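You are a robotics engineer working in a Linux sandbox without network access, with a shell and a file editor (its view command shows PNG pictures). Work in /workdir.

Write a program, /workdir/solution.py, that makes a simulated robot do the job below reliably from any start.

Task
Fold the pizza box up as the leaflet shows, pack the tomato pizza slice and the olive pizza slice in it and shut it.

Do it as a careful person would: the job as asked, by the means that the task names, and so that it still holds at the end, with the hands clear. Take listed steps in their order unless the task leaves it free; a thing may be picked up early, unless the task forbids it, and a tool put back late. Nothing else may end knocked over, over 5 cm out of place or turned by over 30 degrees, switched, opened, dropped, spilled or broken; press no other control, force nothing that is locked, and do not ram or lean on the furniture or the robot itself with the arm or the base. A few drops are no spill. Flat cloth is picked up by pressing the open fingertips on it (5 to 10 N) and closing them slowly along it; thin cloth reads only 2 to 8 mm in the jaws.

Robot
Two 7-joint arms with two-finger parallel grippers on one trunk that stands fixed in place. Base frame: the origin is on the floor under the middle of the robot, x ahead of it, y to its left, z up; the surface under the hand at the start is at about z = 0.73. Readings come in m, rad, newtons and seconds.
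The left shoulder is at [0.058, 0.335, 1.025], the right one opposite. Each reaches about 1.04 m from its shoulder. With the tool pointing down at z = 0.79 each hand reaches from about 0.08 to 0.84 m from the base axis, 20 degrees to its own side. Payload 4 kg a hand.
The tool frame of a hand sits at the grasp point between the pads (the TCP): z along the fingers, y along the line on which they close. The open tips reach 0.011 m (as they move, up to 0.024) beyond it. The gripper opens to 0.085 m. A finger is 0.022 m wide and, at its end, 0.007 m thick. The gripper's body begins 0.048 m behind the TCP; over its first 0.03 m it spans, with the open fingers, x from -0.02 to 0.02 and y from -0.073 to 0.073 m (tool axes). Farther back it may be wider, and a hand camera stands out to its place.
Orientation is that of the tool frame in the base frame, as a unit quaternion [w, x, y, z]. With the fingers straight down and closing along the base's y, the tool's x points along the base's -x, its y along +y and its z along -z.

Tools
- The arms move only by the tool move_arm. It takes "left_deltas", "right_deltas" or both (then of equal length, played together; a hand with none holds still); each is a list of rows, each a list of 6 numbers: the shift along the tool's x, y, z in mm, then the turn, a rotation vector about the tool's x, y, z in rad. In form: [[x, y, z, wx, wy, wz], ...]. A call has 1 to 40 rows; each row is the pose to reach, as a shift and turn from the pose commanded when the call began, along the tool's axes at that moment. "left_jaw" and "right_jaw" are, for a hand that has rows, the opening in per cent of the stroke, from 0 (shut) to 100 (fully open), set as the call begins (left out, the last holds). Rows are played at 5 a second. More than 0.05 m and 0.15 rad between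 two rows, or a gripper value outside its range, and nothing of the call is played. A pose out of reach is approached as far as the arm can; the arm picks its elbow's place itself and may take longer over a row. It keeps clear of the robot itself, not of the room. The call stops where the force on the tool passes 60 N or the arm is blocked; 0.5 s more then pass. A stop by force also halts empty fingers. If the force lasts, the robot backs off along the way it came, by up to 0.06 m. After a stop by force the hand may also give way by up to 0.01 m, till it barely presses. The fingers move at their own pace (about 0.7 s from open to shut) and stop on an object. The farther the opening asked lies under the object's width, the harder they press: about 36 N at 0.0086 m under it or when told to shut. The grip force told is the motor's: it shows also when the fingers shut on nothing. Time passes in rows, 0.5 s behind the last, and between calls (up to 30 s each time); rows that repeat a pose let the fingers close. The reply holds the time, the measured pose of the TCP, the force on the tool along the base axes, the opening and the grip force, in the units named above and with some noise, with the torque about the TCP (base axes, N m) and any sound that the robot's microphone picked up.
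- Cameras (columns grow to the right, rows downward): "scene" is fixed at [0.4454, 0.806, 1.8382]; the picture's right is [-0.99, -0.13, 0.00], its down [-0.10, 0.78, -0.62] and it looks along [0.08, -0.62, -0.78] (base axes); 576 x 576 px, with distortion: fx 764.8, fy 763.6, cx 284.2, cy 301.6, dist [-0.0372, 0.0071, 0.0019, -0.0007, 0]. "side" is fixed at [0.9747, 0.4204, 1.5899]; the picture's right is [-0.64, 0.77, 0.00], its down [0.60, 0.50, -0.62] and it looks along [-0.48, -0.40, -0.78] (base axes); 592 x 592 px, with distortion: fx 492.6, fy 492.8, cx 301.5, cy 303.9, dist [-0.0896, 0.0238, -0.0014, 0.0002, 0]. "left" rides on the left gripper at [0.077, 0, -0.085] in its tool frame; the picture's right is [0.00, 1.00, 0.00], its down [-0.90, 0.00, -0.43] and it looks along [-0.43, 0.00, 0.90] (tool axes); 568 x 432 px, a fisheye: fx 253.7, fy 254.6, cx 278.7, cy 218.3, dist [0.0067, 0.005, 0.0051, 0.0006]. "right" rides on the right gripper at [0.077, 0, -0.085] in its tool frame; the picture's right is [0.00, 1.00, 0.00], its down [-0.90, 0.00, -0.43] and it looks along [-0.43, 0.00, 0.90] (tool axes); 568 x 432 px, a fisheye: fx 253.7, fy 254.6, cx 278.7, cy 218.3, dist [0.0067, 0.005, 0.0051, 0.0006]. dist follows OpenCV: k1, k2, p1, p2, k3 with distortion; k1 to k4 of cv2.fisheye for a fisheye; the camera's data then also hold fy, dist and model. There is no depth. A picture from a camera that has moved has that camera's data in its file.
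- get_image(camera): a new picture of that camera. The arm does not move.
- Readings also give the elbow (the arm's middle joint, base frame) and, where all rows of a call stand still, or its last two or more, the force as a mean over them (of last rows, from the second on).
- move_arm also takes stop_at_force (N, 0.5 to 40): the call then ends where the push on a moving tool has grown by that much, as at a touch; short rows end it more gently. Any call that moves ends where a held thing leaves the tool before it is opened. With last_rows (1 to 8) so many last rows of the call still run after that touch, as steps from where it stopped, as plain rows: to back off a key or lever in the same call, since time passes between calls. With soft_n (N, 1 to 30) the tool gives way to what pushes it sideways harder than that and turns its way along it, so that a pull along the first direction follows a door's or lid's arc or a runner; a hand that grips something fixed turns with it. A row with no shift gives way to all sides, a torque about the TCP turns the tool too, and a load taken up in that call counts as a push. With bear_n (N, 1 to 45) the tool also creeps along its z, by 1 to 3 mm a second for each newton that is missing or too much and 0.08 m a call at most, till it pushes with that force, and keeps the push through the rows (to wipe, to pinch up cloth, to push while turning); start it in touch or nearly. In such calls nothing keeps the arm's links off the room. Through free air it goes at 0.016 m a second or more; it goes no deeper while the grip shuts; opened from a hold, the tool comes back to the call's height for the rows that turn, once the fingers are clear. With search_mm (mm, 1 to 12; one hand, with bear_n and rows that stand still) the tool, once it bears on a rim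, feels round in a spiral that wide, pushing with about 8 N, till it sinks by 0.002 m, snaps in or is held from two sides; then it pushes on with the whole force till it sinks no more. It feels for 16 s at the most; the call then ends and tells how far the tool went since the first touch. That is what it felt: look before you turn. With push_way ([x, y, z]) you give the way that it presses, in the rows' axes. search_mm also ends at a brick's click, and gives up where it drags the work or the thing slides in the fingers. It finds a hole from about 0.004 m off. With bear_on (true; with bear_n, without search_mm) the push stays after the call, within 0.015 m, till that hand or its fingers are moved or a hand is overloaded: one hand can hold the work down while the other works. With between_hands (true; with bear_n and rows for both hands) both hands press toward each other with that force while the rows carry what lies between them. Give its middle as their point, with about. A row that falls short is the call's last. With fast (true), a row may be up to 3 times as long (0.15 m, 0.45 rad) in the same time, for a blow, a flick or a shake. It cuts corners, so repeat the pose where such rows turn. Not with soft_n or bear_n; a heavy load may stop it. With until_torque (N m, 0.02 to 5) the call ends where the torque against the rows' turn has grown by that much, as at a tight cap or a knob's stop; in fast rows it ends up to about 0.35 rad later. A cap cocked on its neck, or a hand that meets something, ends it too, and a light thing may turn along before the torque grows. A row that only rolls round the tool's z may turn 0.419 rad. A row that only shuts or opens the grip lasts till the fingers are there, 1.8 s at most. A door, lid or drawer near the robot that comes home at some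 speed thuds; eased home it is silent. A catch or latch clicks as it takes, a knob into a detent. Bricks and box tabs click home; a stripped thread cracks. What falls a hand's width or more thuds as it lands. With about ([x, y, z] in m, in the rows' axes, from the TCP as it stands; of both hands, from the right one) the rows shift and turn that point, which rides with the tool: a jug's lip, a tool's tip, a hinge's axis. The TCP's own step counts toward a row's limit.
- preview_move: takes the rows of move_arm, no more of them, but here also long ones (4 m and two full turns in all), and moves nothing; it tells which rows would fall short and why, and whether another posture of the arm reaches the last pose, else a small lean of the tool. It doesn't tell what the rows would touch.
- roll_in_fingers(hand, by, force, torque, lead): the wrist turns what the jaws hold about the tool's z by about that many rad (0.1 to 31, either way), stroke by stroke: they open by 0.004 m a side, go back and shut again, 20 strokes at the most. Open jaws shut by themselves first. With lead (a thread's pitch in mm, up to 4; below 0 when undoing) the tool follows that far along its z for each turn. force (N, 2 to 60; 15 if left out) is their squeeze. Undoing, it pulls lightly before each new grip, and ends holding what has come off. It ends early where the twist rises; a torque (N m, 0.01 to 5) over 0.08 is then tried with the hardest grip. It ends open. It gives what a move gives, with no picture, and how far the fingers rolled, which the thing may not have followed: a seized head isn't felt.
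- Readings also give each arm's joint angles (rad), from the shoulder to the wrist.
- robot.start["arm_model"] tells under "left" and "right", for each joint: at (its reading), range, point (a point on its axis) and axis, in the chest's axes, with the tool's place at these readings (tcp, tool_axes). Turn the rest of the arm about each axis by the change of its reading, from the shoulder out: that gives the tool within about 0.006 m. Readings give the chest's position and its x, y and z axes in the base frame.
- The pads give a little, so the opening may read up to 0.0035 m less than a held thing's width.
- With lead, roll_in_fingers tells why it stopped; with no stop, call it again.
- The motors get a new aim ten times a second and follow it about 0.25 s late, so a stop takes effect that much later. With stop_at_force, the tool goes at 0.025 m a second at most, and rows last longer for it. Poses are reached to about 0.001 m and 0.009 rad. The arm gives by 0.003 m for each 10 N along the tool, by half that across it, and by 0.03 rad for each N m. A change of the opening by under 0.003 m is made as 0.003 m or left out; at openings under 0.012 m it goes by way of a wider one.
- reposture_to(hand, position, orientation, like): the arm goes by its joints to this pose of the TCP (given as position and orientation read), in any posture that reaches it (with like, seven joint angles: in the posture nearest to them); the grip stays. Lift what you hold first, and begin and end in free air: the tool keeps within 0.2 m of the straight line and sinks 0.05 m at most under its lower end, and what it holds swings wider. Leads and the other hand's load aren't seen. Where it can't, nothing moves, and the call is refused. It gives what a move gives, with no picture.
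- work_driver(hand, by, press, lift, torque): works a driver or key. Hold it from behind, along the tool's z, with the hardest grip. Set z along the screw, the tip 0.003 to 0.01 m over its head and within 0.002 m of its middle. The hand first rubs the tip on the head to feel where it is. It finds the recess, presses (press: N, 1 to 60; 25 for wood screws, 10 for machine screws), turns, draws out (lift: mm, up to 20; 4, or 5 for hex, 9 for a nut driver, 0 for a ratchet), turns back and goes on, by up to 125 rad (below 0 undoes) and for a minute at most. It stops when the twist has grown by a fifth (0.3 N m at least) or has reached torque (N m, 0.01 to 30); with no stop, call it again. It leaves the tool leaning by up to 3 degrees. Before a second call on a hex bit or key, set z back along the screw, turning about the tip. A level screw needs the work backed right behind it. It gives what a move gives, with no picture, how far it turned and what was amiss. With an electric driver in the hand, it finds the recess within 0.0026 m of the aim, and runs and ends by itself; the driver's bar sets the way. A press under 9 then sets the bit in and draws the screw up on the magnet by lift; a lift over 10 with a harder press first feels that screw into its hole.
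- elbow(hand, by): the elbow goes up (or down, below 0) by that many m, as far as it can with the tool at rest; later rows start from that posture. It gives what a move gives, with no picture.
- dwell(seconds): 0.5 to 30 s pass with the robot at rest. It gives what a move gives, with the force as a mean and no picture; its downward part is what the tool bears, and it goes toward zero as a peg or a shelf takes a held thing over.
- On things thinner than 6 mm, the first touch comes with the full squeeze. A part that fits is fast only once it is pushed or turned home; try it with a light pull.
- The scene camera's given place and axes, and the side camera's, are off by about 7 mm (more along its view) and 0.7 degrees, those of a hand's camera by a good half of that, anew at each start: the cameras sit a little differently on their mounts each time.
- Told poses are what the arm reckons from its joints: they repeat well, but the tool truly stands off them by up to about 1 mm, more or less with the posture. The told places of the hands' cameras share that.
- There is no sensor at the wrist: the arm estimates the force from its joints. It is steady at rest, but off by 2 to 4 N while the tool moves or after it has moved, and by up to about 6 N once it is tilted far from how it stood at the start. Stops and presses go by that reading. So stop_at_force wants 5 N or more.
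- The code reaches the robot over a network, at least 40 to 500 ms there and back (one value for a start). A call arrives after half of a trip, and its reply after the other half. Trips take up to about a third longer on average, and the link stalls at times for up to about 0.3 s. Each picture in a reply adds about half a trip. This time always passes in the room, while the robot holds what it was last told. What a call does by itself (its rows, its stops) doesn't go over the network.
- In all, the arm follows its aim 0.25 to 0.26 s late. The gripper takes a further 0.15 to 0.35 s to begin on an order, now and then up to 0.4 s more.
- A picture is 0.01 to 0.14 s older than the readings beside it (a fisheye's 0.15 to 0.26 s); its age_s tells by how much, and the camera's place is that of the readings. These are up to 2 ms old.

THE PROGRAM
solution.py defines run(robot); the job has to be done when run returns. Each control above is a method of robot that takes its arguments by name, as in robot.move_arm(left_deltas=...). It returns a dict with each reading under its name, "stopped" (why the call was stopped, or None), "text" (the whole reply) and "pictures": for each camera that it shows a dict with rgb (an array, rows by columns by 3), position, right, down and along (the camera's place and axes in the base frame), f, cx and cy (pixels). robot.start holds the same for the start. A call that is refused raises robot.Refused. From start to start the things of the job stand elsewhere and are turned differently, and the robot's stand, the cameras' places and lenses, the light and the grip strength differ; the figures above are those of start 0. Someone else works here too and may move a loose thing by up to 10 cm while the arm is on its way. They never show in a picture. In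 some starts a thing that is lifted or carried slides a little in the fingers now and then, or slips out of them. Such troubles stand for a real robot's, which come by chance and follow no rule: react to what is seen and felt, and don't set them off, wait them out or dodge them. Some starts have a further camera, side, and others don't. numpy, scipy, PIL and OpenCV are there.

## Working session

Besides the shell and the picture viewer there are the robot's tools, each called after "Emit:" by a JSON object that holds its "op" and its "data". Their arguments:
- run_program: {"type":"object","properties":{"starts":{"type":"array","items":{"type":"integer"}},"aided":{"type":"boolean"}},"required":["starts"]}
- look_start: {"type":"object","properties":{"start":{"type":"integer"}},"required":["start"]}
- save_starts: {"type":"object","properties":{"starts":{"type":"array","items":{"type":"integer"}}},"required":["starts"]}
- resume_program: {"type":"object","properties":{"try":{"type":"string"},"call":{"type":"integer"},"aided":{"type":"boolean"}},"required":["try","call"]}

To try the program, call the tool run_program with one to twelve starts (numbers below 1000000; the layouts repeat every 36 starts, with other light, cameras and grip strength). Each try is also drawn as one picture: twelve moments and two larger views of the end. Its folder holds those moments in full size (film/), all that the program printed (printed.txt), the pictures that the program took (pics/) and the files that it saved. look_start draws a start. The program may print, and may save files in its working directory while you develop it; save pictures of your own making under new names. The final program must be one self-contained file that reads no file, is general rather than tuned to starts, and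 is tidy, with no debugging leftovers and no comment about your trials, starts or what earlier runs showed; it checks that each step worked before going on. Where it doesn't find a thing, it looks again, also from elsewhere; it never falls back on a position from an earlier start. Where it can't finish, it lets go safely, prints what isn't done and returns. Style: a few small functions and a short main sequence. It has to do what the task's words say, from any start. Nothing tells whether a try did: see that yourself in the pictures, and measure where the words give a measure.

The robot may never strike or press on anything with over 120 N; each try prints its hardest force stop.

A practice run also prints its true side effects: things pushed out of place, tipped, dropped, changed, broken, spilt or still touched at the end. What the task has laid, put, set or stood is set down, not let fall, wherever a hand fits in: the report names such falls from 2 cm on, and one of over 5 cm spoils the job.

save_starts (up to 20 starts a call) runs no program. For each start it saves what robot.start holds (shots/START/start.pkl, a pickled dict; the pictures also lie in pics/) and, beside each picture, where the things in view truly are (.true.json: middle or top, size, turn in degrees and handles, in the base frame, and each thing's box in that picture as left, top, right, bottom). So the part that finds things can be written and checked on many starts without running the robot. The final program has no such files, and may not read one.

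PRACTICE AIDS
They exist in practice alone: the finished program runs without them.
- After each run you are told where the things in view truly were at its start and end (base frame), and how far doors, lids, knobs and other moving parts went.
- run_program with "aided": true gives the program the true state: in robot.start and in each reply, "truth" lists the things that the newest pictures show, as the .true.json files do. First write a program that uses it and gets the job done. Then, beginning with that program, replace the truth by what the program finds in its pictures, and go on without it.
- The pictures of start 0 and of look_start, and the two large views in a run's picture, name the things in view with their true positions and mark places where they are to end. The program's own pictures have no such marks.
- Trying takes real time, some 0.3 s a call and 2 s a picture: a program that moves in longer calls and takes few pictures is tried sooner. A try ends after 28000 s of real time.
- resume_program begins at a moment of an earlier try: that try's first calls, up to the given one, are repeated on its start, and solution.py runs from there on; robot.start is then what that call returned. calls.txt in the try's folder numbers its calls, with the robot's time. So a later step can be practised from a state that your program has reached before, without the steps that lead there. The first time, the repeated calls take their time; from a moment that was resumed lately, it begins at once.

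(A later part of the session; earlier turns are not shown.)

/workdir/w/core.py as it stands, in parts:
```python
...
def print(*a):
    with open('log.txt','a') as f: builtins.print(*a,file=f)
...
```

```bash
cd /workdir; ls; ls w; cat w/core.py
```

```text
log.txt
pics
runs
shots
solution.py
start0
w
a.png
chk.py
core.py
e1.py
e2.py
e3.py
e4.py
e5.py
kin.py
lay.py
leaf.py
lib.py
m_scene_0.png
m_scene_1.png
m_scene_2.png
m_side_0.png
m_side_1.png
m_side_2.png
mont.py
off.py
st.py
summ.py
import numpy as np, cv2, json
from scipy.spatial.transform import Rotation as Rot
np.set_printoptions(suppress=True, precision=4, linewidth=200)
A=np.array
def unit(v): v=np.asarray(v,float); return v/np.linalg.norm(v)
def rot(axis,deg): return Rot.from_rotvec(unit(axis)*np.radians(deg)).as_matrix()
def tool(z,y):
    z=unit(z); y=np.asarray(y,float); y=unit(y-z*(y@z)); return np.column_stack([np.cross(y,z),y,z])
def tip(w): return 0.011+np.sqrt(0.05715**2-(w/2-0.0054)**2)-0.0434
class Halt(Exception): pass
class Bot:
    def __init__(s,robot):
        s.r=robot; s.last=robot.start; s.cmd={h:s.meas(h) for h in('left','right')}; s.T={}; s.note(robot.start); s.n=0
    def note(s,r):
        t=r.get('truth')
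        if t:
            for x in (t['things'] if isinstance(t,dict) else t): s.T[x['name']]=x
    def meas(s,h):
        q=s.last[h+'_orientation']; return A(s.last[h+'_position']),Rot.from_quat([q[1],q[2],q[3],q[0]]).as_matrix()
    def F(s,h): return A(s.last[h+'_contact_force'])
    def call(s,name,**kw):
        r=getattr(s.r,name)(**kw); s.n+=1
        if 't' in r and 'left_position' in r: s.last=r
        s.note(r); return r
    def move(s,v=0.2,w=0.6,hold=0,jaws={},log=True,opt={},contact=False,strict=True,**paths):
        paths={h:([p] if isinstance(p,tuple) else list(p)) for h,p in paths.items()}
        n=max(len(p) for p in paths.values())
        for p in paths.values(): p+= [p[-1]]*(n-len(p))
        seq={h:[] for h in paths}; prev={h:s.cmd[h] for h in paths}
        for i in range(n):
            d={h:(A(paths[h][i][0])-prev[h][0],Rot.from_matrix(prev[h][1].T@paths[h][i][1]).as_rotvec()) for h in paths}
            k=int(np.ceil(max(max(np.linalg.norm(a)/(v*0.2),np.linalg.norm(b)/(w*0.2),1) for a,b in d.values())-1e-6))
            for h in paths:
                seq[h]+=[(prev[h][0]+d[h][0]*(j+1)/k,prev[h][1]@Rot.from_rotvec(d[h][1]*(j+1)/k).as_matrix()) for j in range(k)]
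                prev[h]=(A(paths[h][i][0]),paths[h][i][1])
        for h in paths: seq[h]+=[seq[h][-1]]*hold
        N=len(next(iter(seq.values())))
        for a in range(0,N,40):
            kw=dict(opt)
            for h in paths:
                p0,R0=s.cmd[h]
                kw[h+'_deltas']=[[*(R0.T@(p-p0)*1000),*Rot.from_matrix(R0.T@R).as_rotvec()] for p,R in seq[h][a:a+40]]
                if h in jaws: kw[h+'_jaw']=float(jaws[h])/0.85
            r=s.call('move_arm',**kw); bad=False
            extra=[l for l in r['text'].split('\n') if l and not l.startswith(('stopped','t:','left_','right_','chest','left joints','right joints'))]
            if extra and not log: print('   TEXT',s.n,extra)
            if r['stopped'] and 'left the tool' in r['stopped']:
                print('   left the tool')
                for h in paths: s.cmd[h]=s.meas(h)
                return s.move(v,w,hold,jaws,log,opt,contact,strict,**{h:seq[h][-1] for h in paths})
            for h in paths:
                want=seq[h][a:a+40][-1]; m=s.meas(h)
                e=np.linalg.norm(m[0]-want[0]); ea=Rot.from_matrix(m[1].T@want[1]).magnitude()
                free=np.linalg.norm(s.F(h))<4.5 and (e>0.003 or ea>0.03) and not contact
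                off=r['stopped'] or e>0.025 or ea>0.1 or 'bear_n' in opt or 'soft_n' in opt or free
                if free and 'bear_n' not in opt and e<0.009: print('   resync',h,np.round((m[0]-want[0])*1000,1),'%.3f'%ea)
                s.cmd[h]=m if off else want
                bad=bad or r['stopped'] or e>0.025 or ea>0.1
                if bad and not log: print('   BAD',h,np.round((m[0]-want[0])*1000,1),ea,r['stopped'],s.F('left'),s.F('right'))
                if log: print(s.n,'t%.0f'%r['t'],h,m[0],'err',np.round((m[0]-want[0])*1000,1),'%.3f'%ea,'F',s.F(h),'w',r[h+'_gripper_width'],(r['stopped'] or '')[:90],[l for l in r['text'].split('\n') if not l.startswith(('stopped','t:','left_','right_','chest','left joints','right joints'))] or '')
            if bad:
                if strict and 'stop_at_force' not in opt: raise Halt()
                return False
        return True
    def pic(s,c): return s.call('get_image',camera=c)['pictures'][c]
    def angles(s):
        print('   ANG',{''.join(w[0] if w in('left','right','front','back') else w for w in n.split()[2:]):t['now'] for n,t in s.T.items() if 'now' in t and abs(t['now'])>0.5},'box',s.T['pizza box']['centre'],s.T['pizza box']['yaw'],s.T['pizza box']['tilt'])
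DOWN=np.diag([-1.,1,-1])
class Frame:
    """box frame, mm; z from the table top"""
    def __init__(s,c,yaw,z0=0.73): s.c=A([c[0],c[1],z0]); s.R=rot([0,0,1],yaw)
    def p(s,x,y,z): return s.c+s.R@A([x,y,z])/1000
    def tip(s,xyz,z=(0,0,-1),x=(1,0,0),w=0,side=0,edge=0):
        """pose whose finger tip is at xyz; z: tool z, x: camera side (box frame)"""
        z=unit(z); x=A(x,float); x=unit(x-z*(x@z)); R=s.R@np.column_stack([x,np.cross(z,x),z])
        return s.p(*xyz)-R@A([edge/1000,side*w/2000,tip(w/1000)]),R
def sd(a): return np.sin(np.radians(a))
def cd(a): return np.cos(np.radians(a))
import builtins
def print(*a):
    with open('log.txt','a') as f: builtins.print(*a,file=f)
def hold(b,f,h,xy,z,x,n=15,w=0):
    b.move(**{h:f.tip((*xy,30),z,x,w)},jaws={h:w},log=False,hold=2)
    b.move(**{h:f.tip((*xy,9),z,x,w)},log=False)
    b.move(**{h:b.cmd[h]},hold=4,opt=dict(bear_n=n,bear_on=True,push_way=list(b.cmd[h][1].T@A([0,0,-1.]))))
def lean(az,deg):
    "tool z for a hand leaning deg toward azimuth az (box frame)"
    return A((-sd(deg)*cd(az),-sd(deg)*sd(az),-cd(deg)))
def hdir(az): return A((cd(az),sd(az),0))
def corner(f,xyz,z,x,push,w=0):
    "pose whose lowest tip corner on the side `push` is at xyz"
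    z=unit(z); x=A(x,float); x=unit(x-z*(x@z)); y=np.cross(z,x); R=np.column_stack([x,y,z])
    ex=11*np.sign(x@A(push,float)) if abs(x@A(push,float))>0.3 else 0
    ey=-(7+w/2)*np.sign(y[2]) if abs(y[2])>0.03 else ((7+w/2)*np.sign(y@A(push,float)) if abs(y@A(push,float))>0.3 else 0)
    return f.p(*xyz)-f.R@R@A([ex/1000,ey/1000,tip(w/1000)]),f.R@R
def look(b,cams=('scene','side')):
    b.T={}; T={}
    for c in cams: b.pic(c)
def frame(b):
    P=[];Q=[]
    for n,q in (('left side',(-91,0)),('right side',(91,0)),('front wall',(0,-94.6)),('back wall',(0,94.7))):
        t=b.T.get('pizza box '+n)
        if t: P.append(t['pivot'][:2]); Q.append(q)
    t=b.T.get('pizza box')
    if t: P.append(t['centre'][:2]); Q.append((0,0))
    P=A(P)@[1,1j]; Q=A(Q)@[1,1j]/1000
    r=((P-P.mean())*np.conj(Q-Q.mean())).sum(); r/=abs(r); c=P.mean()-r*Q.mean()
    print('   FRAME %.4f %.4f %.1f n=%d'%(c.real,c.imag,np.degrees(np.angle(r)),len(P)))
    return Frame((c.real,c.imag),np.degrees(np.angle(r)))
SEEN={}
def ang(b,tag='',full=False):
    o=[]
    for n,t in b.T.items():
        if 'now' in t and (abs(t['now']-SEEN.get(n,0))>0.9 or full): SEEN[n]=t['now']; o.append('%s=%.0f'%(''.join(w[0] if w in('left','right','front','back') else w[:4] for w in n.split()[2:]),t['now']))
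    t=b.T.get('pizza box'); k=t and (t['centre'],t['yaw'],t['tilt'])
    if k and k!=SEEN.get('box'): SEEN['box']=k; o.append(str(k))
    print('   A%d'%b.n,tag,*o)
UP=A([0,0,1.]); VERT=A([0,0,-1.])
def press(b,f,h,xy,z,x,n=30,w=0,up=70,z0=5):
    b.move(**{h:[corner(f,(*xy,up),z,x,(0,0,0),w),corner(f,(*xy,z0),z,x,(0,0,0),w)]},jaws={h:w},log=False,v=0.12)
    b.move(**{h:b.cmd[h]},hold=4,opt=dict(bear_n=n,bear_on=True,push_way=list(b.cmd[h][1].T@VERT)),log=False)
def lift(b,h,dz=0.08,**kw):
    p,R=b.cmd[h]; b.move(**{h:(p+UP*dz,R)},log=False,**kw)
class Flap:
    def __init__(s,b,f,h,hinge,u,L,x): s.b,s.f,s.h,s.hinge,s.u,s.L,s.x=b,f,h,A([*hinge,0.]),A([*u,0.]),L,x
    def P(s,r,z): return corner(s.f,s.hinge+s.u*r+UP*z,VERT,s.x,-s.u)
    def go(s,pts,**kw):
        s.b.move(**{s.h:[s.P(*p) for p in pts]},**{'log':False,'contact':True,**kw})
        p,R=s.b.meas(s.h); p0,R0=s.P(*pts[-1]); c=A([0.011*np.sign(R[:,0]@s.f.R@-s.u),0,tip(0)])
        return (p+R@c-p0-R0@c)@s.f.R@s.u*1000
    def seat(s,z,dep=9):
        L=s.L
        s.go([(L+7,z),(L+7,6)],v=0.1)
        pts=[(L+7,-1.8)]
        for k in range(4):
            lag=s.go(pts+[(L-dep,-1.8)],v=0.04); pts=[]
            print('   seat lag %.1f'%lag,s.b.F(s.h))
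            s.hinge=s.hinge+s.u*(lag-dep)
            if abs(lag-dep)<1.3: return
    def rise(s,angles,dep=9):
        lag=s.go([(s.L*cd(a)-dep,s.L*sd(a)*0.95-0.5) for a in angles],v=0.05)
        print('   rise',angles[-1],'lag %.1f'%lag,s.b.F(s.h)); ang(s.b); return lag>3
    def raise_(s,up=75,first=True):
        s.go([(s.L+7,up)],jaws={s.h:0},v=0.15)
        for k in range(5):
            s.seat(25)
            if first:
                if not s.rise([1,2,3.5,5,7.5,10,13,16,19,22]): continue
                s.seat(20)
            if s.rise([2,4,7,11,15,19,23,28]): break
        else: raise Halt()
        s.go([(s.L*cd(a)-9,s.L*sd(a)*0.95) for a in (34,40)]+[(1,s.L*0.61)],v=0.05)
    def crease(s,top,wait,r=None,up=75):
        r=r or s.L*0.8
        arc=lambda a:(r*cd(a)+sd(a),0.75+r*sd(a)-cd(a))
        s.go([arc(a) for a in list(range(110,top,15))+[top]],v=0.05); ang(s.b,'top')
        s.b.call('dwell',seconds=wait); ang(s.b,'held %g %s'%(wait,s.b.F(s.h)))
        s.go([arc(a) for a in range(top-15,90,-15)]+[(20,r),(24,up)],v=0.06); ang(s.b,'rest')
def drag2(b,f,g,pl=(0,-70),pr=(0,200),z=-3):
    P=lambda f,z:dict(left=corner(f,(*pl,z),lean(-90,15),(-1,0,0),(0,0,0)),right=corner(f,(*pr,z),lean(90,10),(-1,0,0),(0,0,0)))
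    travel(b,**P(f,90)); b.move(**P(f,10),jaws=dict(left=0,right=0),log=False,v=0.1); b.move(**P(f,z),v=0.04,contact=True)
    b.move(**P(g,z),v=0.05,w=0.2,contact=True); b.move(**P(g,90),log=False,v=0.1)
def ear(b,f,h,sx,sy,x,d=18,tilt=0,wait=1):
    P=lambda X,Y,z=14:f.tip((sx*X,sy*Y,z),lean(90+90*sx,tilt*min(1,max(0,X-50)/60)),x=x)
    travel(b,**{h:P(120,130,90)}); b.move(**{h:[P(120,130)]},log=False,v=0.12)
    b.move(**{h:[P(75,134),P(48,120),P(42,90)]},v=0.06,contact=True,log=False); ang(b,'mid')
    b.move(**{h:[P(48,66),P(90-d-11,59)]},v=0.04,contact=True,log=False); b.call('dwell',seconds=wait); ang(b,'ear')
    b.move(**{h:[P(40,58),P(14,58),P(14,58,80)]},v=0.06,log=False); ang(b,'rest')
def run(robot):
    b=Bot(robot)
    try: main(b)
    except Halt: print('HALT')
    look(b); ang(b,'end')
def twist(R):
    "swing vector and camera azimuth (deg) of a tool orientation"
    z=R[:,2]; ax=np.cross(VERT,z); n=np.linalg.norm(ax)
    sw=ax/n*np.arctan2(n,z@VERT) if n>1e-9 else ax
    x=Rot.from_rotvec(-sw).apply(R[:,0]); return sw,np.degrees(np.arctan2(x[1],x[0]))
def turn_path(h,a,c,n=6):
    lo={'right':-150,'left':150}[h]
    (s0,a0),(s1,a1)=twist(a[1]),twist(c[1]); a0=(a0-lo)%360+lo; a1=(a1-lo)%360+lo
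    return [(a[0]+(c[0]-a[0])*t,Rot.from_rotvec(s0+(s1-s0)*t).as_matrix()@rot(UP,a0+(a1-a0)*t-180)@DOWN) for t in np.arange(1,n+1)/n]
def travel(b,**to):
    b.move(**{h:turn_path(h,b.cmd[h],p) for h,p in to.items()},log=False,w=0.7)
def drag(b,f,g,h,cam,n=8):
    x=hdir(cam)
    travel(b,**{h:f.tip((0,0,90),x=x,w=85)})
    press(b,f,h,(0,0),VERT,x,n,85,up=40)
    p,R=b.cmd[h]; D=g.R@f.R.T
    b.move(**{h:(g.c+D@(p-f.c),D@R)},v=0.06,w=0.3,opt=dict(bear_n=n),hold=2)
    lift(b,h,0.1)
```

```bash
cd /workdir; cat w/st.py; cat w/e4.py; cat w/lib.py
```

```text
X=(-1,0,0)
def sides(b):
    f=frame(b); Y=-40
    for s,w,h in ((1,'left','right'),(-1,'right','left')):
        x=(-s,0,0); d=1 if h=='right' else -1
        travel(b,**{h:corner(f,(-25*s,Y+25*d,80),lean(90*d,45),x,(0,0,0)),w:f.tip((160*s,Y,130),x=x)})
        press(b,f,h,(-25*s,Y+25*d),lean(90*d,45),x)
        F=Flap(b,f,w,(91*s,Y),(s,0),52,x); F.raise_(); F.crease(154,12)
        lift(b,w,0.08); lift(b,h,0.08); look(b); f=frame(b)
        travel(b,left=f.tip((0,-170,160),x=X),right=f.tip((0,130,160),x=X))
    print('CALL sides',b.n)
def ears(b):
    f=frame(b)
    press(b,f,'left',(0,-50),lean(-90,35),X,25)
    ear(b,f,'right',-1,1,X,d=20,wait=2)
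    lift(b,'left',0.1); lift(b,'right',0.05)
    travel(b,left=f.tip((60,-50,120),x=X),right=corner(f,(-30,190,100),lean(90,30),X,(0,0,0)))
    press(b,f,'right',(-30,190),lean(90,30),X,30)
    ear(b,f,'left',1,1,X,d=20,wait=2); lift(b,'right',0.1)
    travel(b,left=f.tip((60,-150,120),x=X),right=corner(f,(0,45,120),lean(90,30),X,(0,0,0)))
    press(b,f,'right',(0,45),lean(90,30),X,30)
    for s in (1,-1): ear(b,f,'left',s,-1,X,d=20,wait=2)
    print('CALL ears',b.n)
def front(b):
    look(b); f=frame(b); x=(0,1,0)
    travel(b,left=f.tip((0,-215,110),x=x))
    F=Flap(b,f,'left',(0,-149),(0,-1),53.5,x)
    F.go([(F.L+7,75)],jaws={'left':0},v=0.15)
    for k in range(4):
        F.seat(25)
        if F.rise([1,2,3.5,5,7.5,10,13,16,19,22]): break
    F.seat(20)
    G=Flap(b,f,'left',F.hinge[:2]+(0,54.4),(0,-1),107.9,x)
    G.rise([1,2,3.5,5.5,7.5,10,13]); G.rise([16,20,24]); G.rise([28,33]); G.rise([38,44])
    pol=lambda R,a:(R*cd(a),R*sd(a))
    for p in ((96,54),(95,62),(94,72),(93,84),(92,96),(91,108),(90,118)): G.go([pol(*p)],v=0.05); ang(b,'%s %s'%(p,b.F('left')))
    b.call('dwell',seconds=8); b.pic('side')
    G.go([pol(92,a) for a in (105,90,75,60,45)]+[(90,70),(95,120)],v=0.06); ang(b,'front rest'); look(b)
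    print('CALL front',b.n)
def roll(b):
    f=frame(b); w=36
    O=lambda r,z,t,w=w:f.tip(A([0,-94.6-r,z])+A([0,cd(t),sd(t)])*w/2,lean(-90,t),X,w)
    U=lambda a,R=80:O(R*cd(a)+27.6,R*sd(a)-33,50)
    travel(b,left=O(110,100,50)); b.move(left=[O(110,22,50),U(45)],jaws={'left':w},log=False,v=0.1); ang(b)
    b.move(left=[U(a) for a in (55,65,75,85,97,108)],v=0.04,w=0.35,contact=True,log=False); ang(b,b.F('left'))
    for z,t,k in ((43,40,30),(45,28,24),(46,15,19),(46,0,15),(40,0,15),(30,0,15),(22,0,11),(16,0,8)):
        b.move(left=O(0,z,t,k),jaws={'left':k},hold=2,v=0.03,w=0.35,contact=True,log=False); ang(b,'%s %s %s %s'%((z,t,k),b.F('left'),b.last['left_gripper_width'],b.last['left_grasp_force']))
    b.move(left=O(0,16,0,6),jaws={'left':0},hold=5,contact=True); ang(b,'pinch'); print(list(b.last))
    print('CALL pinched',b.n)
    b.move(left=b.cmd['left'],jaws={'left':24},hold=4,contact=True); ang(b,'open'); b.call('dwell',seconds=5); b.pic('left'); ang(b,'later')
def grab(b,f):
    P=lambda z,w:f.tip((0,-92.3,z),x=X,w=w)
    travel(b,left=P(90,40)); b.move(left=P(20,40),jaws={'left':40},v=0.1,log=False); b.move(left=P(20,6),jaws={'left':0},hold=6,contact=True)
def carry(b,f,g):
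    p,R=b.cmd['left']; D=g.R@f.R.T
    b.move(left=(g.c+D@(p-f.c),D@R),v=0.08,w=0.3,contact=True,log=False)
    b.move(left=b.cmd['left'],jaws={'left':30},hold=4,contact=True,log=False); lift(b,'left',0.1); ang(b,'carried')
    return g
def wings(b,f):
    travel(b,right=corner(f,(-25,275,90),lean(90,40),X,(0,0,0)),left=f.tip((150,245,110),x=X))
    press(b,f,'right',(-25,275),lean(90,40),X)
    F=Flap(b,f,'left',(87.3,245),(1,0),43.7,X); F.raise_(); F.crease(160,12)
    lift(b,'left',0.05); lift(b,'right',0.12); look(b); f=frame(b)
    grab(b,f); f=carry(b,f,Frame((0.31,-0.03),180)); look(b); f=frame(b)
    travel(b,left=corner(f,(0,215,110),lean(-90,45),X,(0,0,0)),right=f.tip((-150,245,110),x=X))
    press(b,f,'left',(0,215),lean(-90,45),X)
    F=Flap(b,f,'right',(-87.3,245),(-1,0),43.7,X); F.raise_(); F.crease(160,12)
    print('CALL wings',b.n); x=(0,-1,0)
    travel(b,right=f.tip((0,390,100),x=x))
    F=Flap(b,f,'right',(0,328.2),(0,1),43.8,x); F.raise_(); F.crease(168,12)
    print('CALL flap',b.n)
def lid(b):
    lift(b,'left',0.1); look(b); f=frame(b); x=(0,-1,0)
    travel(b,left=corner(f,(0,0,120),lean(-90,30),X,(0,0,0))); press(b,f,'left',(0,0),lean(-90,30),X)
    F=Flap(b,f,'right',(0,94.7),(0,1),234.5,x)
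    F.go([(245,60)],v=0.1); F.seat(25); F.rise([0.25,0.5,0.8,1.2,1.7,2.3,3,3.7,4.5,5.3,7,9]); F.rise([12,16,20,25,30])

    pol=lambda R,a:(R*cd(a),R*sd(a))
    for p in ((222,40),(220,50),(218,60),(216,72),(215,85)): F.go([pol(*p)],v=0.08); ang(b,'%s %s'%(p,b.F('right')))
    b.call('dwell',seconds=6)
    F.go([pol(215,a) for a in (70,55,42)]+[(215,140)],v=0.08); ang(b,'lid rest'); lift(b,'left',0.1); look(b); ang(b,'free')
    print('CALL lid',b.n)
def shut(b):
    f=frame(b); x=(0,-1,0)
    travel(b,left=corner(f,(0,-125,120),lean(-90,45),X,(0,0,0))); b.move(left=[corner(f,(0,Y,25),lean(-90,45),X,(0,0,0)) for Y in (-125,-106)],v=0.08,log=False)
    F=Flap(b,f,'right',(0,94.7),(0,1),234.5,x); pol=lambda R,a:(R*cd(a),R*sd(a))
    F.go([pol(200,a) for a in (30,42,55,70,85,100,110)],v=0.08); ang(b,'up')
    for a in (130,140,150,158,165,170,175,180):
        F.go([(150*cd(a)+sd(a),52.5+150*sd(a)-cd(a))],v=0.05); ang(b,'%s %s %s'%(a,b.F('right'),b.F('left')))
        if a in (140,165): b.pic('side')
    F.go([(-150,51)],v=0.02); ang(b,b.F('right')); b.call('dwell',seconds=5); b.pic('side')
    lift(b,'right',0.2); ang(b,'off'); lift(b,'left',0.15); b.call('dwell',seconds=5); look(b); ang(b,'final',True)
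def main(b):
    look(b); ang(b,'start'); f=frame(b); x=(0,-1,0)
    press(b,f,'left',(0,-30),lean(-90,30),X)
    F=Flap(b,f,'right',(0,94.7),(0,1),234.5,x); pol=lambda R,a:(R*cd(a),R*sd(a))
    F.go([(245,130),(245,3)],v=0.1)
    for aa in ((7.3,9,12,16),(22,30),(40,),(50,),(60,),(72,),(84,)): F.go([(225*cd(a),225*sd(a)-25) for a in aa],v=0.06); ang(b,'%s %s'%(aa,b.F('right')))
    for a in (95,105,114): F.go([pol(200,a)],v=0.06); ang(b,'%s %s'%(a,b.F('right')))
    b.call('dwell',seconds=6); b.pic('side')
    F.go([pol(200,a) for a in (100,85,70,55,42,30)]+[(215,100)],v=0.08); ang(b,'lid rest'); lift(b,'left',0.1); look(b); ang(b,'free')
    print('CALL lid',b.n)
    shut(b)
import json,pickle,glob,numpy as np,cv2
def loadpic(path):
    c=json.load(open(path.replace('.png','.json')))
    c={k:(np.array(v) if isinstance(v,list) else v) for k,v in c.items()}
    c['rgb']=cv2.imread(path)[:,:,::-1].copy()
    return c
def project(c,P):
    P=np.asarray(P,float)-c['position']
    x,y,z=P@c['right'],P@c['down'],P@c['along']
    d=c.get('dist',np.zeros(5))
    if c.get('model')=='fisheye':
        r=np.hypot(x,y)+1e-12; th=np.arctan2(r,z); t2=th*th
        s=th*(1+t2*(d[0]+t2*(d[1]+t2*(d[2]+t2*d[3]))))/r
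        u,v=x*s,y*s
    else:
        a,b=x/z,y/z; r2=a*a+b*b; k=1+r2*(d[0]+r2*(d[1]+r2*d[4]))
        u=a*k+2*d[2]*a*b+d[3]*(r2+2*a*a); v=b*k+d[2]*(r2+2*b*b)+2*d[3]*a*b
    return np.stack([c['f']*u+c['cx'],c.get('fy',c['f'])*v+c['cy']],-1)
def ortho(c,o,ex,ey,w,h,res):
    u,v=np.meshgrid((np.arange(int(w/res))+.5)*res-w/2,(np.arange(int(h/res))+.5)*res-h/2)
    P=np.array(o)+u[...,None]*np.array(ex)+v[...,None]*np.array(ey)
    m=project(c,P).astype(np.float32)
    return cv2.remap(c['rgb'],m[...,0],m[...,1],cv2.INTER_CUBIC)
def save(p,im,gain=1.0):
    cv2.imwrite(p,np.clip(im[:,:,::-1].astype(float)*gain,0,255).astype(np.uint8))
```

View /workdir/start0/pics/000_side.png

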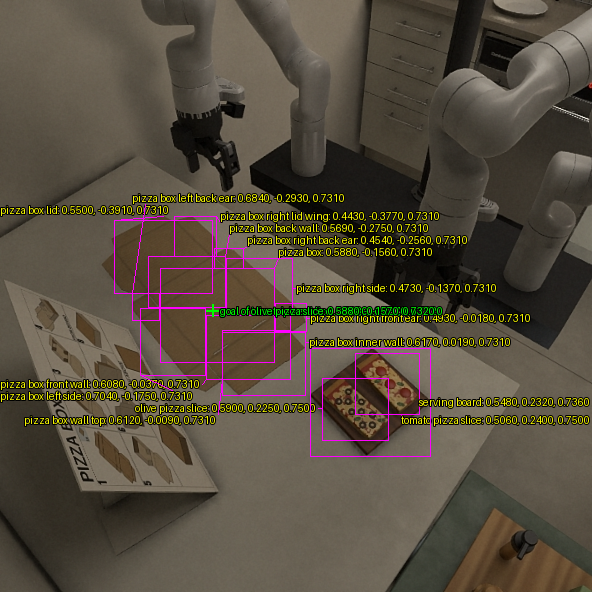

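```bash
cd /workdir; ls runs | tail -5; d=$(ls -d runs/* | tail -1); ls $d $d/film $d/pics; cut -c1-200 $d/log.txt; cat w/leaf.py; cat w/lay.py; cat w/kin.py
```

```text
027_start4
028_start4
029_start4
030_start4
031_start4
runs/031_start4:
calls.txt
film
film.png
log.txt
pics
printed.txt
solution.py

runs/031_start4/film:
00_457s.png
01_483s.png
02_509s.png
03_509s.png
04_522s.png
05_553s.png
06_561s.png
07_592s.png
08_602s.png
09_602s.png
10_603s.png
11_604s.png

runs/031_start4/pics:
305_side.json
305_side.png
306_scene.json
306_scene.png
307_side.json
307_side.png
323_side.json
323_side.png
326_scene.json
326_scene.png
327_side.json
327_side.png
333_side.json
333_side.png
337_side.json
337_side.png
344_side.json
344_side.png
348_scene.json
348_scene.png
349_side.json
349_side.png
350_scene.json
350_scene.png
351_side.json
351_side.png
   A2 start walltop=93 lidflap=99 innewall=86 rside=90 fwall=90 lside=90 rbear=83 lbear=86 lid=10 rlidwing=93 llidwing=94 ([0.311, -0.028, 0.731], -180.0, 0)
   FRAME 0.3110 -0.0284 -179.8 n=5
   A6 (7.3, 9, 12, 16) [-1.4 -7.5  2. ] walltop=97 lidflap=101 innewall=84 fwall=90 lid=21 ([0.311, -0.025, 0.731], -180.0, 0)
   A7 (22, 30) [-2.  -2.2  1. ] lidflap=100 bwall=4 lid=33
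   A8 (40,) [-1.2 -1.8  0. ] bwall=8 lid=40
   A9 (50,) [-0.7 -2.2  0.8] bwall=11 lid=47
   A10 (60,) [ 0.2 -2.4 -0.1] bwall=13 lid=56
   A11 (72,) [-1.3  0.   1.2] lid=71
   A12 (84,) [-1.6 -1.   0.9] bwall=-0 lid=20
   A13 95 [-0.6 -0.8  1.1]
   A14 105 [-1.1  0.4  1. ]
   A15 114 [-1.3 -0.5  2. ] ([0.311, -0.026, 0.731], -180.0, 0)
   A18 lid rest lidflap=99
   A21 free fwall=90 ([0.311, -0.025, 0.731], -179.0, 0)
CALL lid 21
   FRAME 0.3110 -0.0246 -179.5 n=5
   A24 up
   A25 130 [-1.3  1.  -0.1] [-0.1  1.5  2.1]
   A26 140 [-1.1 -0.5  1.4] [-0.1  1.4  2.1]
   A28 150 [-0.1  0.2  0.4] [0.  1.3 2.2]
   A29 158 [-2.1  1.2  1.6] [0.  1.4 2.2]
   A30 165 [-2.5  0.3  2. ] [0.  1.5 2.1]
   A32 170 [-2.   0.3  2.2] [-0.1  1.4  2.1]
   A33 175 [-2.1 -1.4  2. ] [0.  1.4 2.1]
   A34 180 [-1.4 -1.5  3.1] [0.  1.4 2.2]
   A35 [-0.8 -1.8  2.8]
   A38 off
   A42 final walltop=96 fwall=90 innewall=83 lside=90 rside=90 lbear=86 rbear=83 bwall=-0 llidwing=94 rlidwing=93 lid=19
   A44 end
import sys; sys.path.insert(0,'w')
from lib import *
import glob
ims=[cv2.imread(f)[::-1,::-1] for f in sorted(glob.glob('runs/003_start0/pics/0*_right.png'))[1:]]
while len(ims)%3: ims.append(ims[0]*0)
M=np.vstack([np.hstack(ims[i:i+3]) for i in range(0,len(ims),3)])
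cv2.imwrite('w/a.png',np.clip(M*1.6,0,255).astype(np.uint8))
import sys,json,glob; sys.path.insert(0,'w')
from lib import *
OUT=[(0,-202.5),(86,-202.5),(91,-147),(91,-149),(132,-149),(143,-129),(143,129),(132,149),(87.3,150),(131,200),(131,305),(87.3,322),(82,328),(71,372),(0,372)]
OUT=np.array(OUT+[(-x,y) for x,y in OUT[::-1]])/1000
def truth(s):
    T={}
    for f in glob.glob(f'shots/{s}/pics/*.true.json'):
        t=json.load(open(f))
        for x in (t['things'] if isinstance(t,dict) else t): T[x['name']]=x
    return T
def R2(a): a=np.radians(a); return np.array([[np.cos(a),-np.sin(a)],[np.sin(a),np.cos(a)]])
if __name__=='__main__':
  tiles=[]
  for s in range(36):
    T=truth(s); c=loadpic(f'shots/{s}/pics/000_side.png')
    res=0.005; o=np.array([0.55,-0.2,0.73])
    im=np.ascontiguousarray(np.clip(ortho(c,o,[0,-1,0],[-1,0,0],1.4,0.9,res)*1.6,0,255).astype(np.uint8)[:,:,::-1])
    px=lambda P:np.int32(np.c_[(-(P[:,1]-o[1])+0.7)/res,(-(P[:,0]-o[0])+0.45)/res])
    b=T['pizza box']; cv2.polylines(im,[px(OUT@R2(b['yaw']).T+b['centre'][:2])],True,(0,0,255))
    txt=f"{s} box {b['centre'][:2]} {b['yaw']}"
    for n,t in T.items():
        if 'size' in t and 'centre' in t and n!='pizza box':
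            q=np.array([[1,1],[1,-1],[-1,-1],[-1,1]])*np.array(t['size'][:2])/2@R2(t['yaw']).T+t['centre'][:2]
            cv2.polylines(im,[px(q)],True,(255,0,0))
            if n=='pizza box leaflet': k=q[np.argsort(q@R2(t['yaw'])[:,1]*np.sign(R2(t['yaw'])[0,1]))[:2]]; txt+=f" leaf {k[np.argsort(k[:,1])].round(2).tolist()}"
            if n=='serving board': txt+=f" board {t['centre'][:2]} ymin {q[:,1].min():.3f}"
    for x in (0.2,0.4,0.6,0.8): cv2.polylines(im,[px(np.array([[x,0.5],[x,0.46]]))],False,(0,255,0))
    cv2.polylines(im,[px(np.array([[0.1,0],[0.16,0]]))],False,(0,255,0))
    cv2.putText(im,str(s),(3,14),0,0.5,(0,255,255)); tiles.append(im); print(txt)
  cv2.imwrite('w/a.png',np.vstack([np.hstack(tiles[i:i+6]) for i in range(0,36,6)]))
class Arm:
    def __init__(s,model,chest):
        s.at=A(model['at']); s.rng=A(model['range']); s.pt=A(model['point'])+chest; s.ax=A([unit(a) for a in model['axis']])
        s.tcp=A(model['tcp'])+chest; s.R0=A(model['tool_axes']).T
    def fk(s,q):
        R=np.eye(3); t=np.zeros(3); P=[];W=[]
        for p,a,d in zip(s.pt,s.ax,q-s.at):
            P.append(R@p+t); W.append(R@a)
            Q=Rot.from_rotvec(a*d).as_matrix(); t=t+R@(p-Q@p); R=R@Q
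        return R@s.tcp+t,R@s.R0,A(P),A(W)
    def step(s,q,p,R,pull=None):
        p0,R0,P,W=s.fk(q)
        e=np.r_[p-p0,Rot.from_matrix(R@R0.T).as_rotvec()]
        J=np.vstack([np.cross(W,p0-P).T,W.T]); Ji=J.T@np.linalg.inv(J@J.T+1e-4*np.eye(6))
        dq=Ji@e
        if pull is not None: dq+=(np.eye(7)-Ji@J)@pull
        return q+dq*min(1,0.3/max(abs(dq).max(),1e-9)),e
    def ik(s,p,R,q3=-0.5):
        """elbow-up posture with the third joint near q3"""
        q=s.at.copy(); q[2]=q3
        for it in range(60):
            if it<3:
                R0=s.fk(q); x=R0[1][:,0]; q[6]+=np.arctan2(np.cross(x,R[:,0])@R0[3][6],x@R[:,0])
            q,e=s.step(q,p,R,np.eye(7)[2]*(q3-q[2]))
            q[3]=max(q[3],0.05)
        if abs(q[4])>np.pi/2 and abs((q[4]+np.pi)%(2*np.pi)-np.pi)>2.2: q[4]+=np.pi; q[5]*=-1; q[6]+=np.pi
        q=(q+np.pi)%(2*np.pi)-np.pi
        return q,np.linalg.norm(e[:3]),min((q-s.rng[:,0]).min(),(s.rng[:,1]-q).min())
def hand_boxes(w):
    t=tip(w/1000)*1000; h=w/2; B=[]
    k=64+9*w/85; kz=-62-26*w/85
    for s in (1,-1):
        for x,y0,y1,z0,z1 in [(11,h,h+7,t-38,t),(11,h,h+12,t-40,t-7),(17,h,h+34,t-54,t-40)]+[(20,(h+34)*(1-u)+k*u-16,(h+34)*(1-u)+k*u,(t-47)*(1-u)+kz*u-7,(t-47)*(1-u)+kz*u+5) for u in (0.25,0.5,0.75,1)]:
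            B.append((-x,x,*sorted((s*y0,s*y1)),z0,z1))
    B+=[(-20,20,-42,42,-102,-48),(-38,38,-38,38,-160,-102),(-42,42,-42,42,-350,-160),(-56,-30,-20,20,-122,-84),(66,102,-18,18,-115,-84),(38,70,-6,6,-127,-105),(38,85,-45,45,-167,-139)]
    return A(B,float)
def hand_points(w,res=9):
    out=[]
    for b in hand_boxes(w):
        g=[np.linspace(b[2*i],b[2*i+1],int(np.ceil((b[2*i+1]-b[2*i])/res))+1) for i in range(3)]
        P=np.stack(np.meshgrid(*g),-1).reshape(-1,3)
        out.append(P[((P==b[::2])|(P==b[1::2])).any(1)])
    return np.vstack(out)/1000
_HP={}
def hp(pose,w):
    if w not in _HP: _HP[w]=hand_points(w,14)
    return _HP[w]@pose[1].T+pose[0]
def dist_to_hand(P,pose,w):
    L=(P-pose[0])@pose[1]*1000; B=hand_boxes(w)
    d=np.maximum(np.maximum(B[None,:,::2]-L[:,None],L[:,None]-B[None,:,1::2]),0)
    return np.sqrt((d*d).sum(2)).min()
def gap(a,wa,b,wb): return dist_to_hand(hp(a,wa),b,wb)
```

```bash
cd /workdir; python3 w/leaf.py; ls runs/003_start0/pics | head -40; python3 - <<'E'
import cv2
im=cv2.imread('/workdir/w/a.png'); print(im.shape)
E
```

```text
000_left.json
000_left.png
000_right.json
000_right.png
000_scene.json
000_scene.png
000_side.json
000_side.png
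003_right.json
003_right.png
006_right.json
006_right.png
008_right.json
008_right.png
010_right.json
010_right.png
013_right.json
013_right.png
015_right.json
015_right.png
017_right.json
017_right.png
020_right.json
020_right.png
023_right.json
023_right.png
024_scene.json
024_scene.png
025_side.json
025_side.png
(1296, 1704, 3)
```

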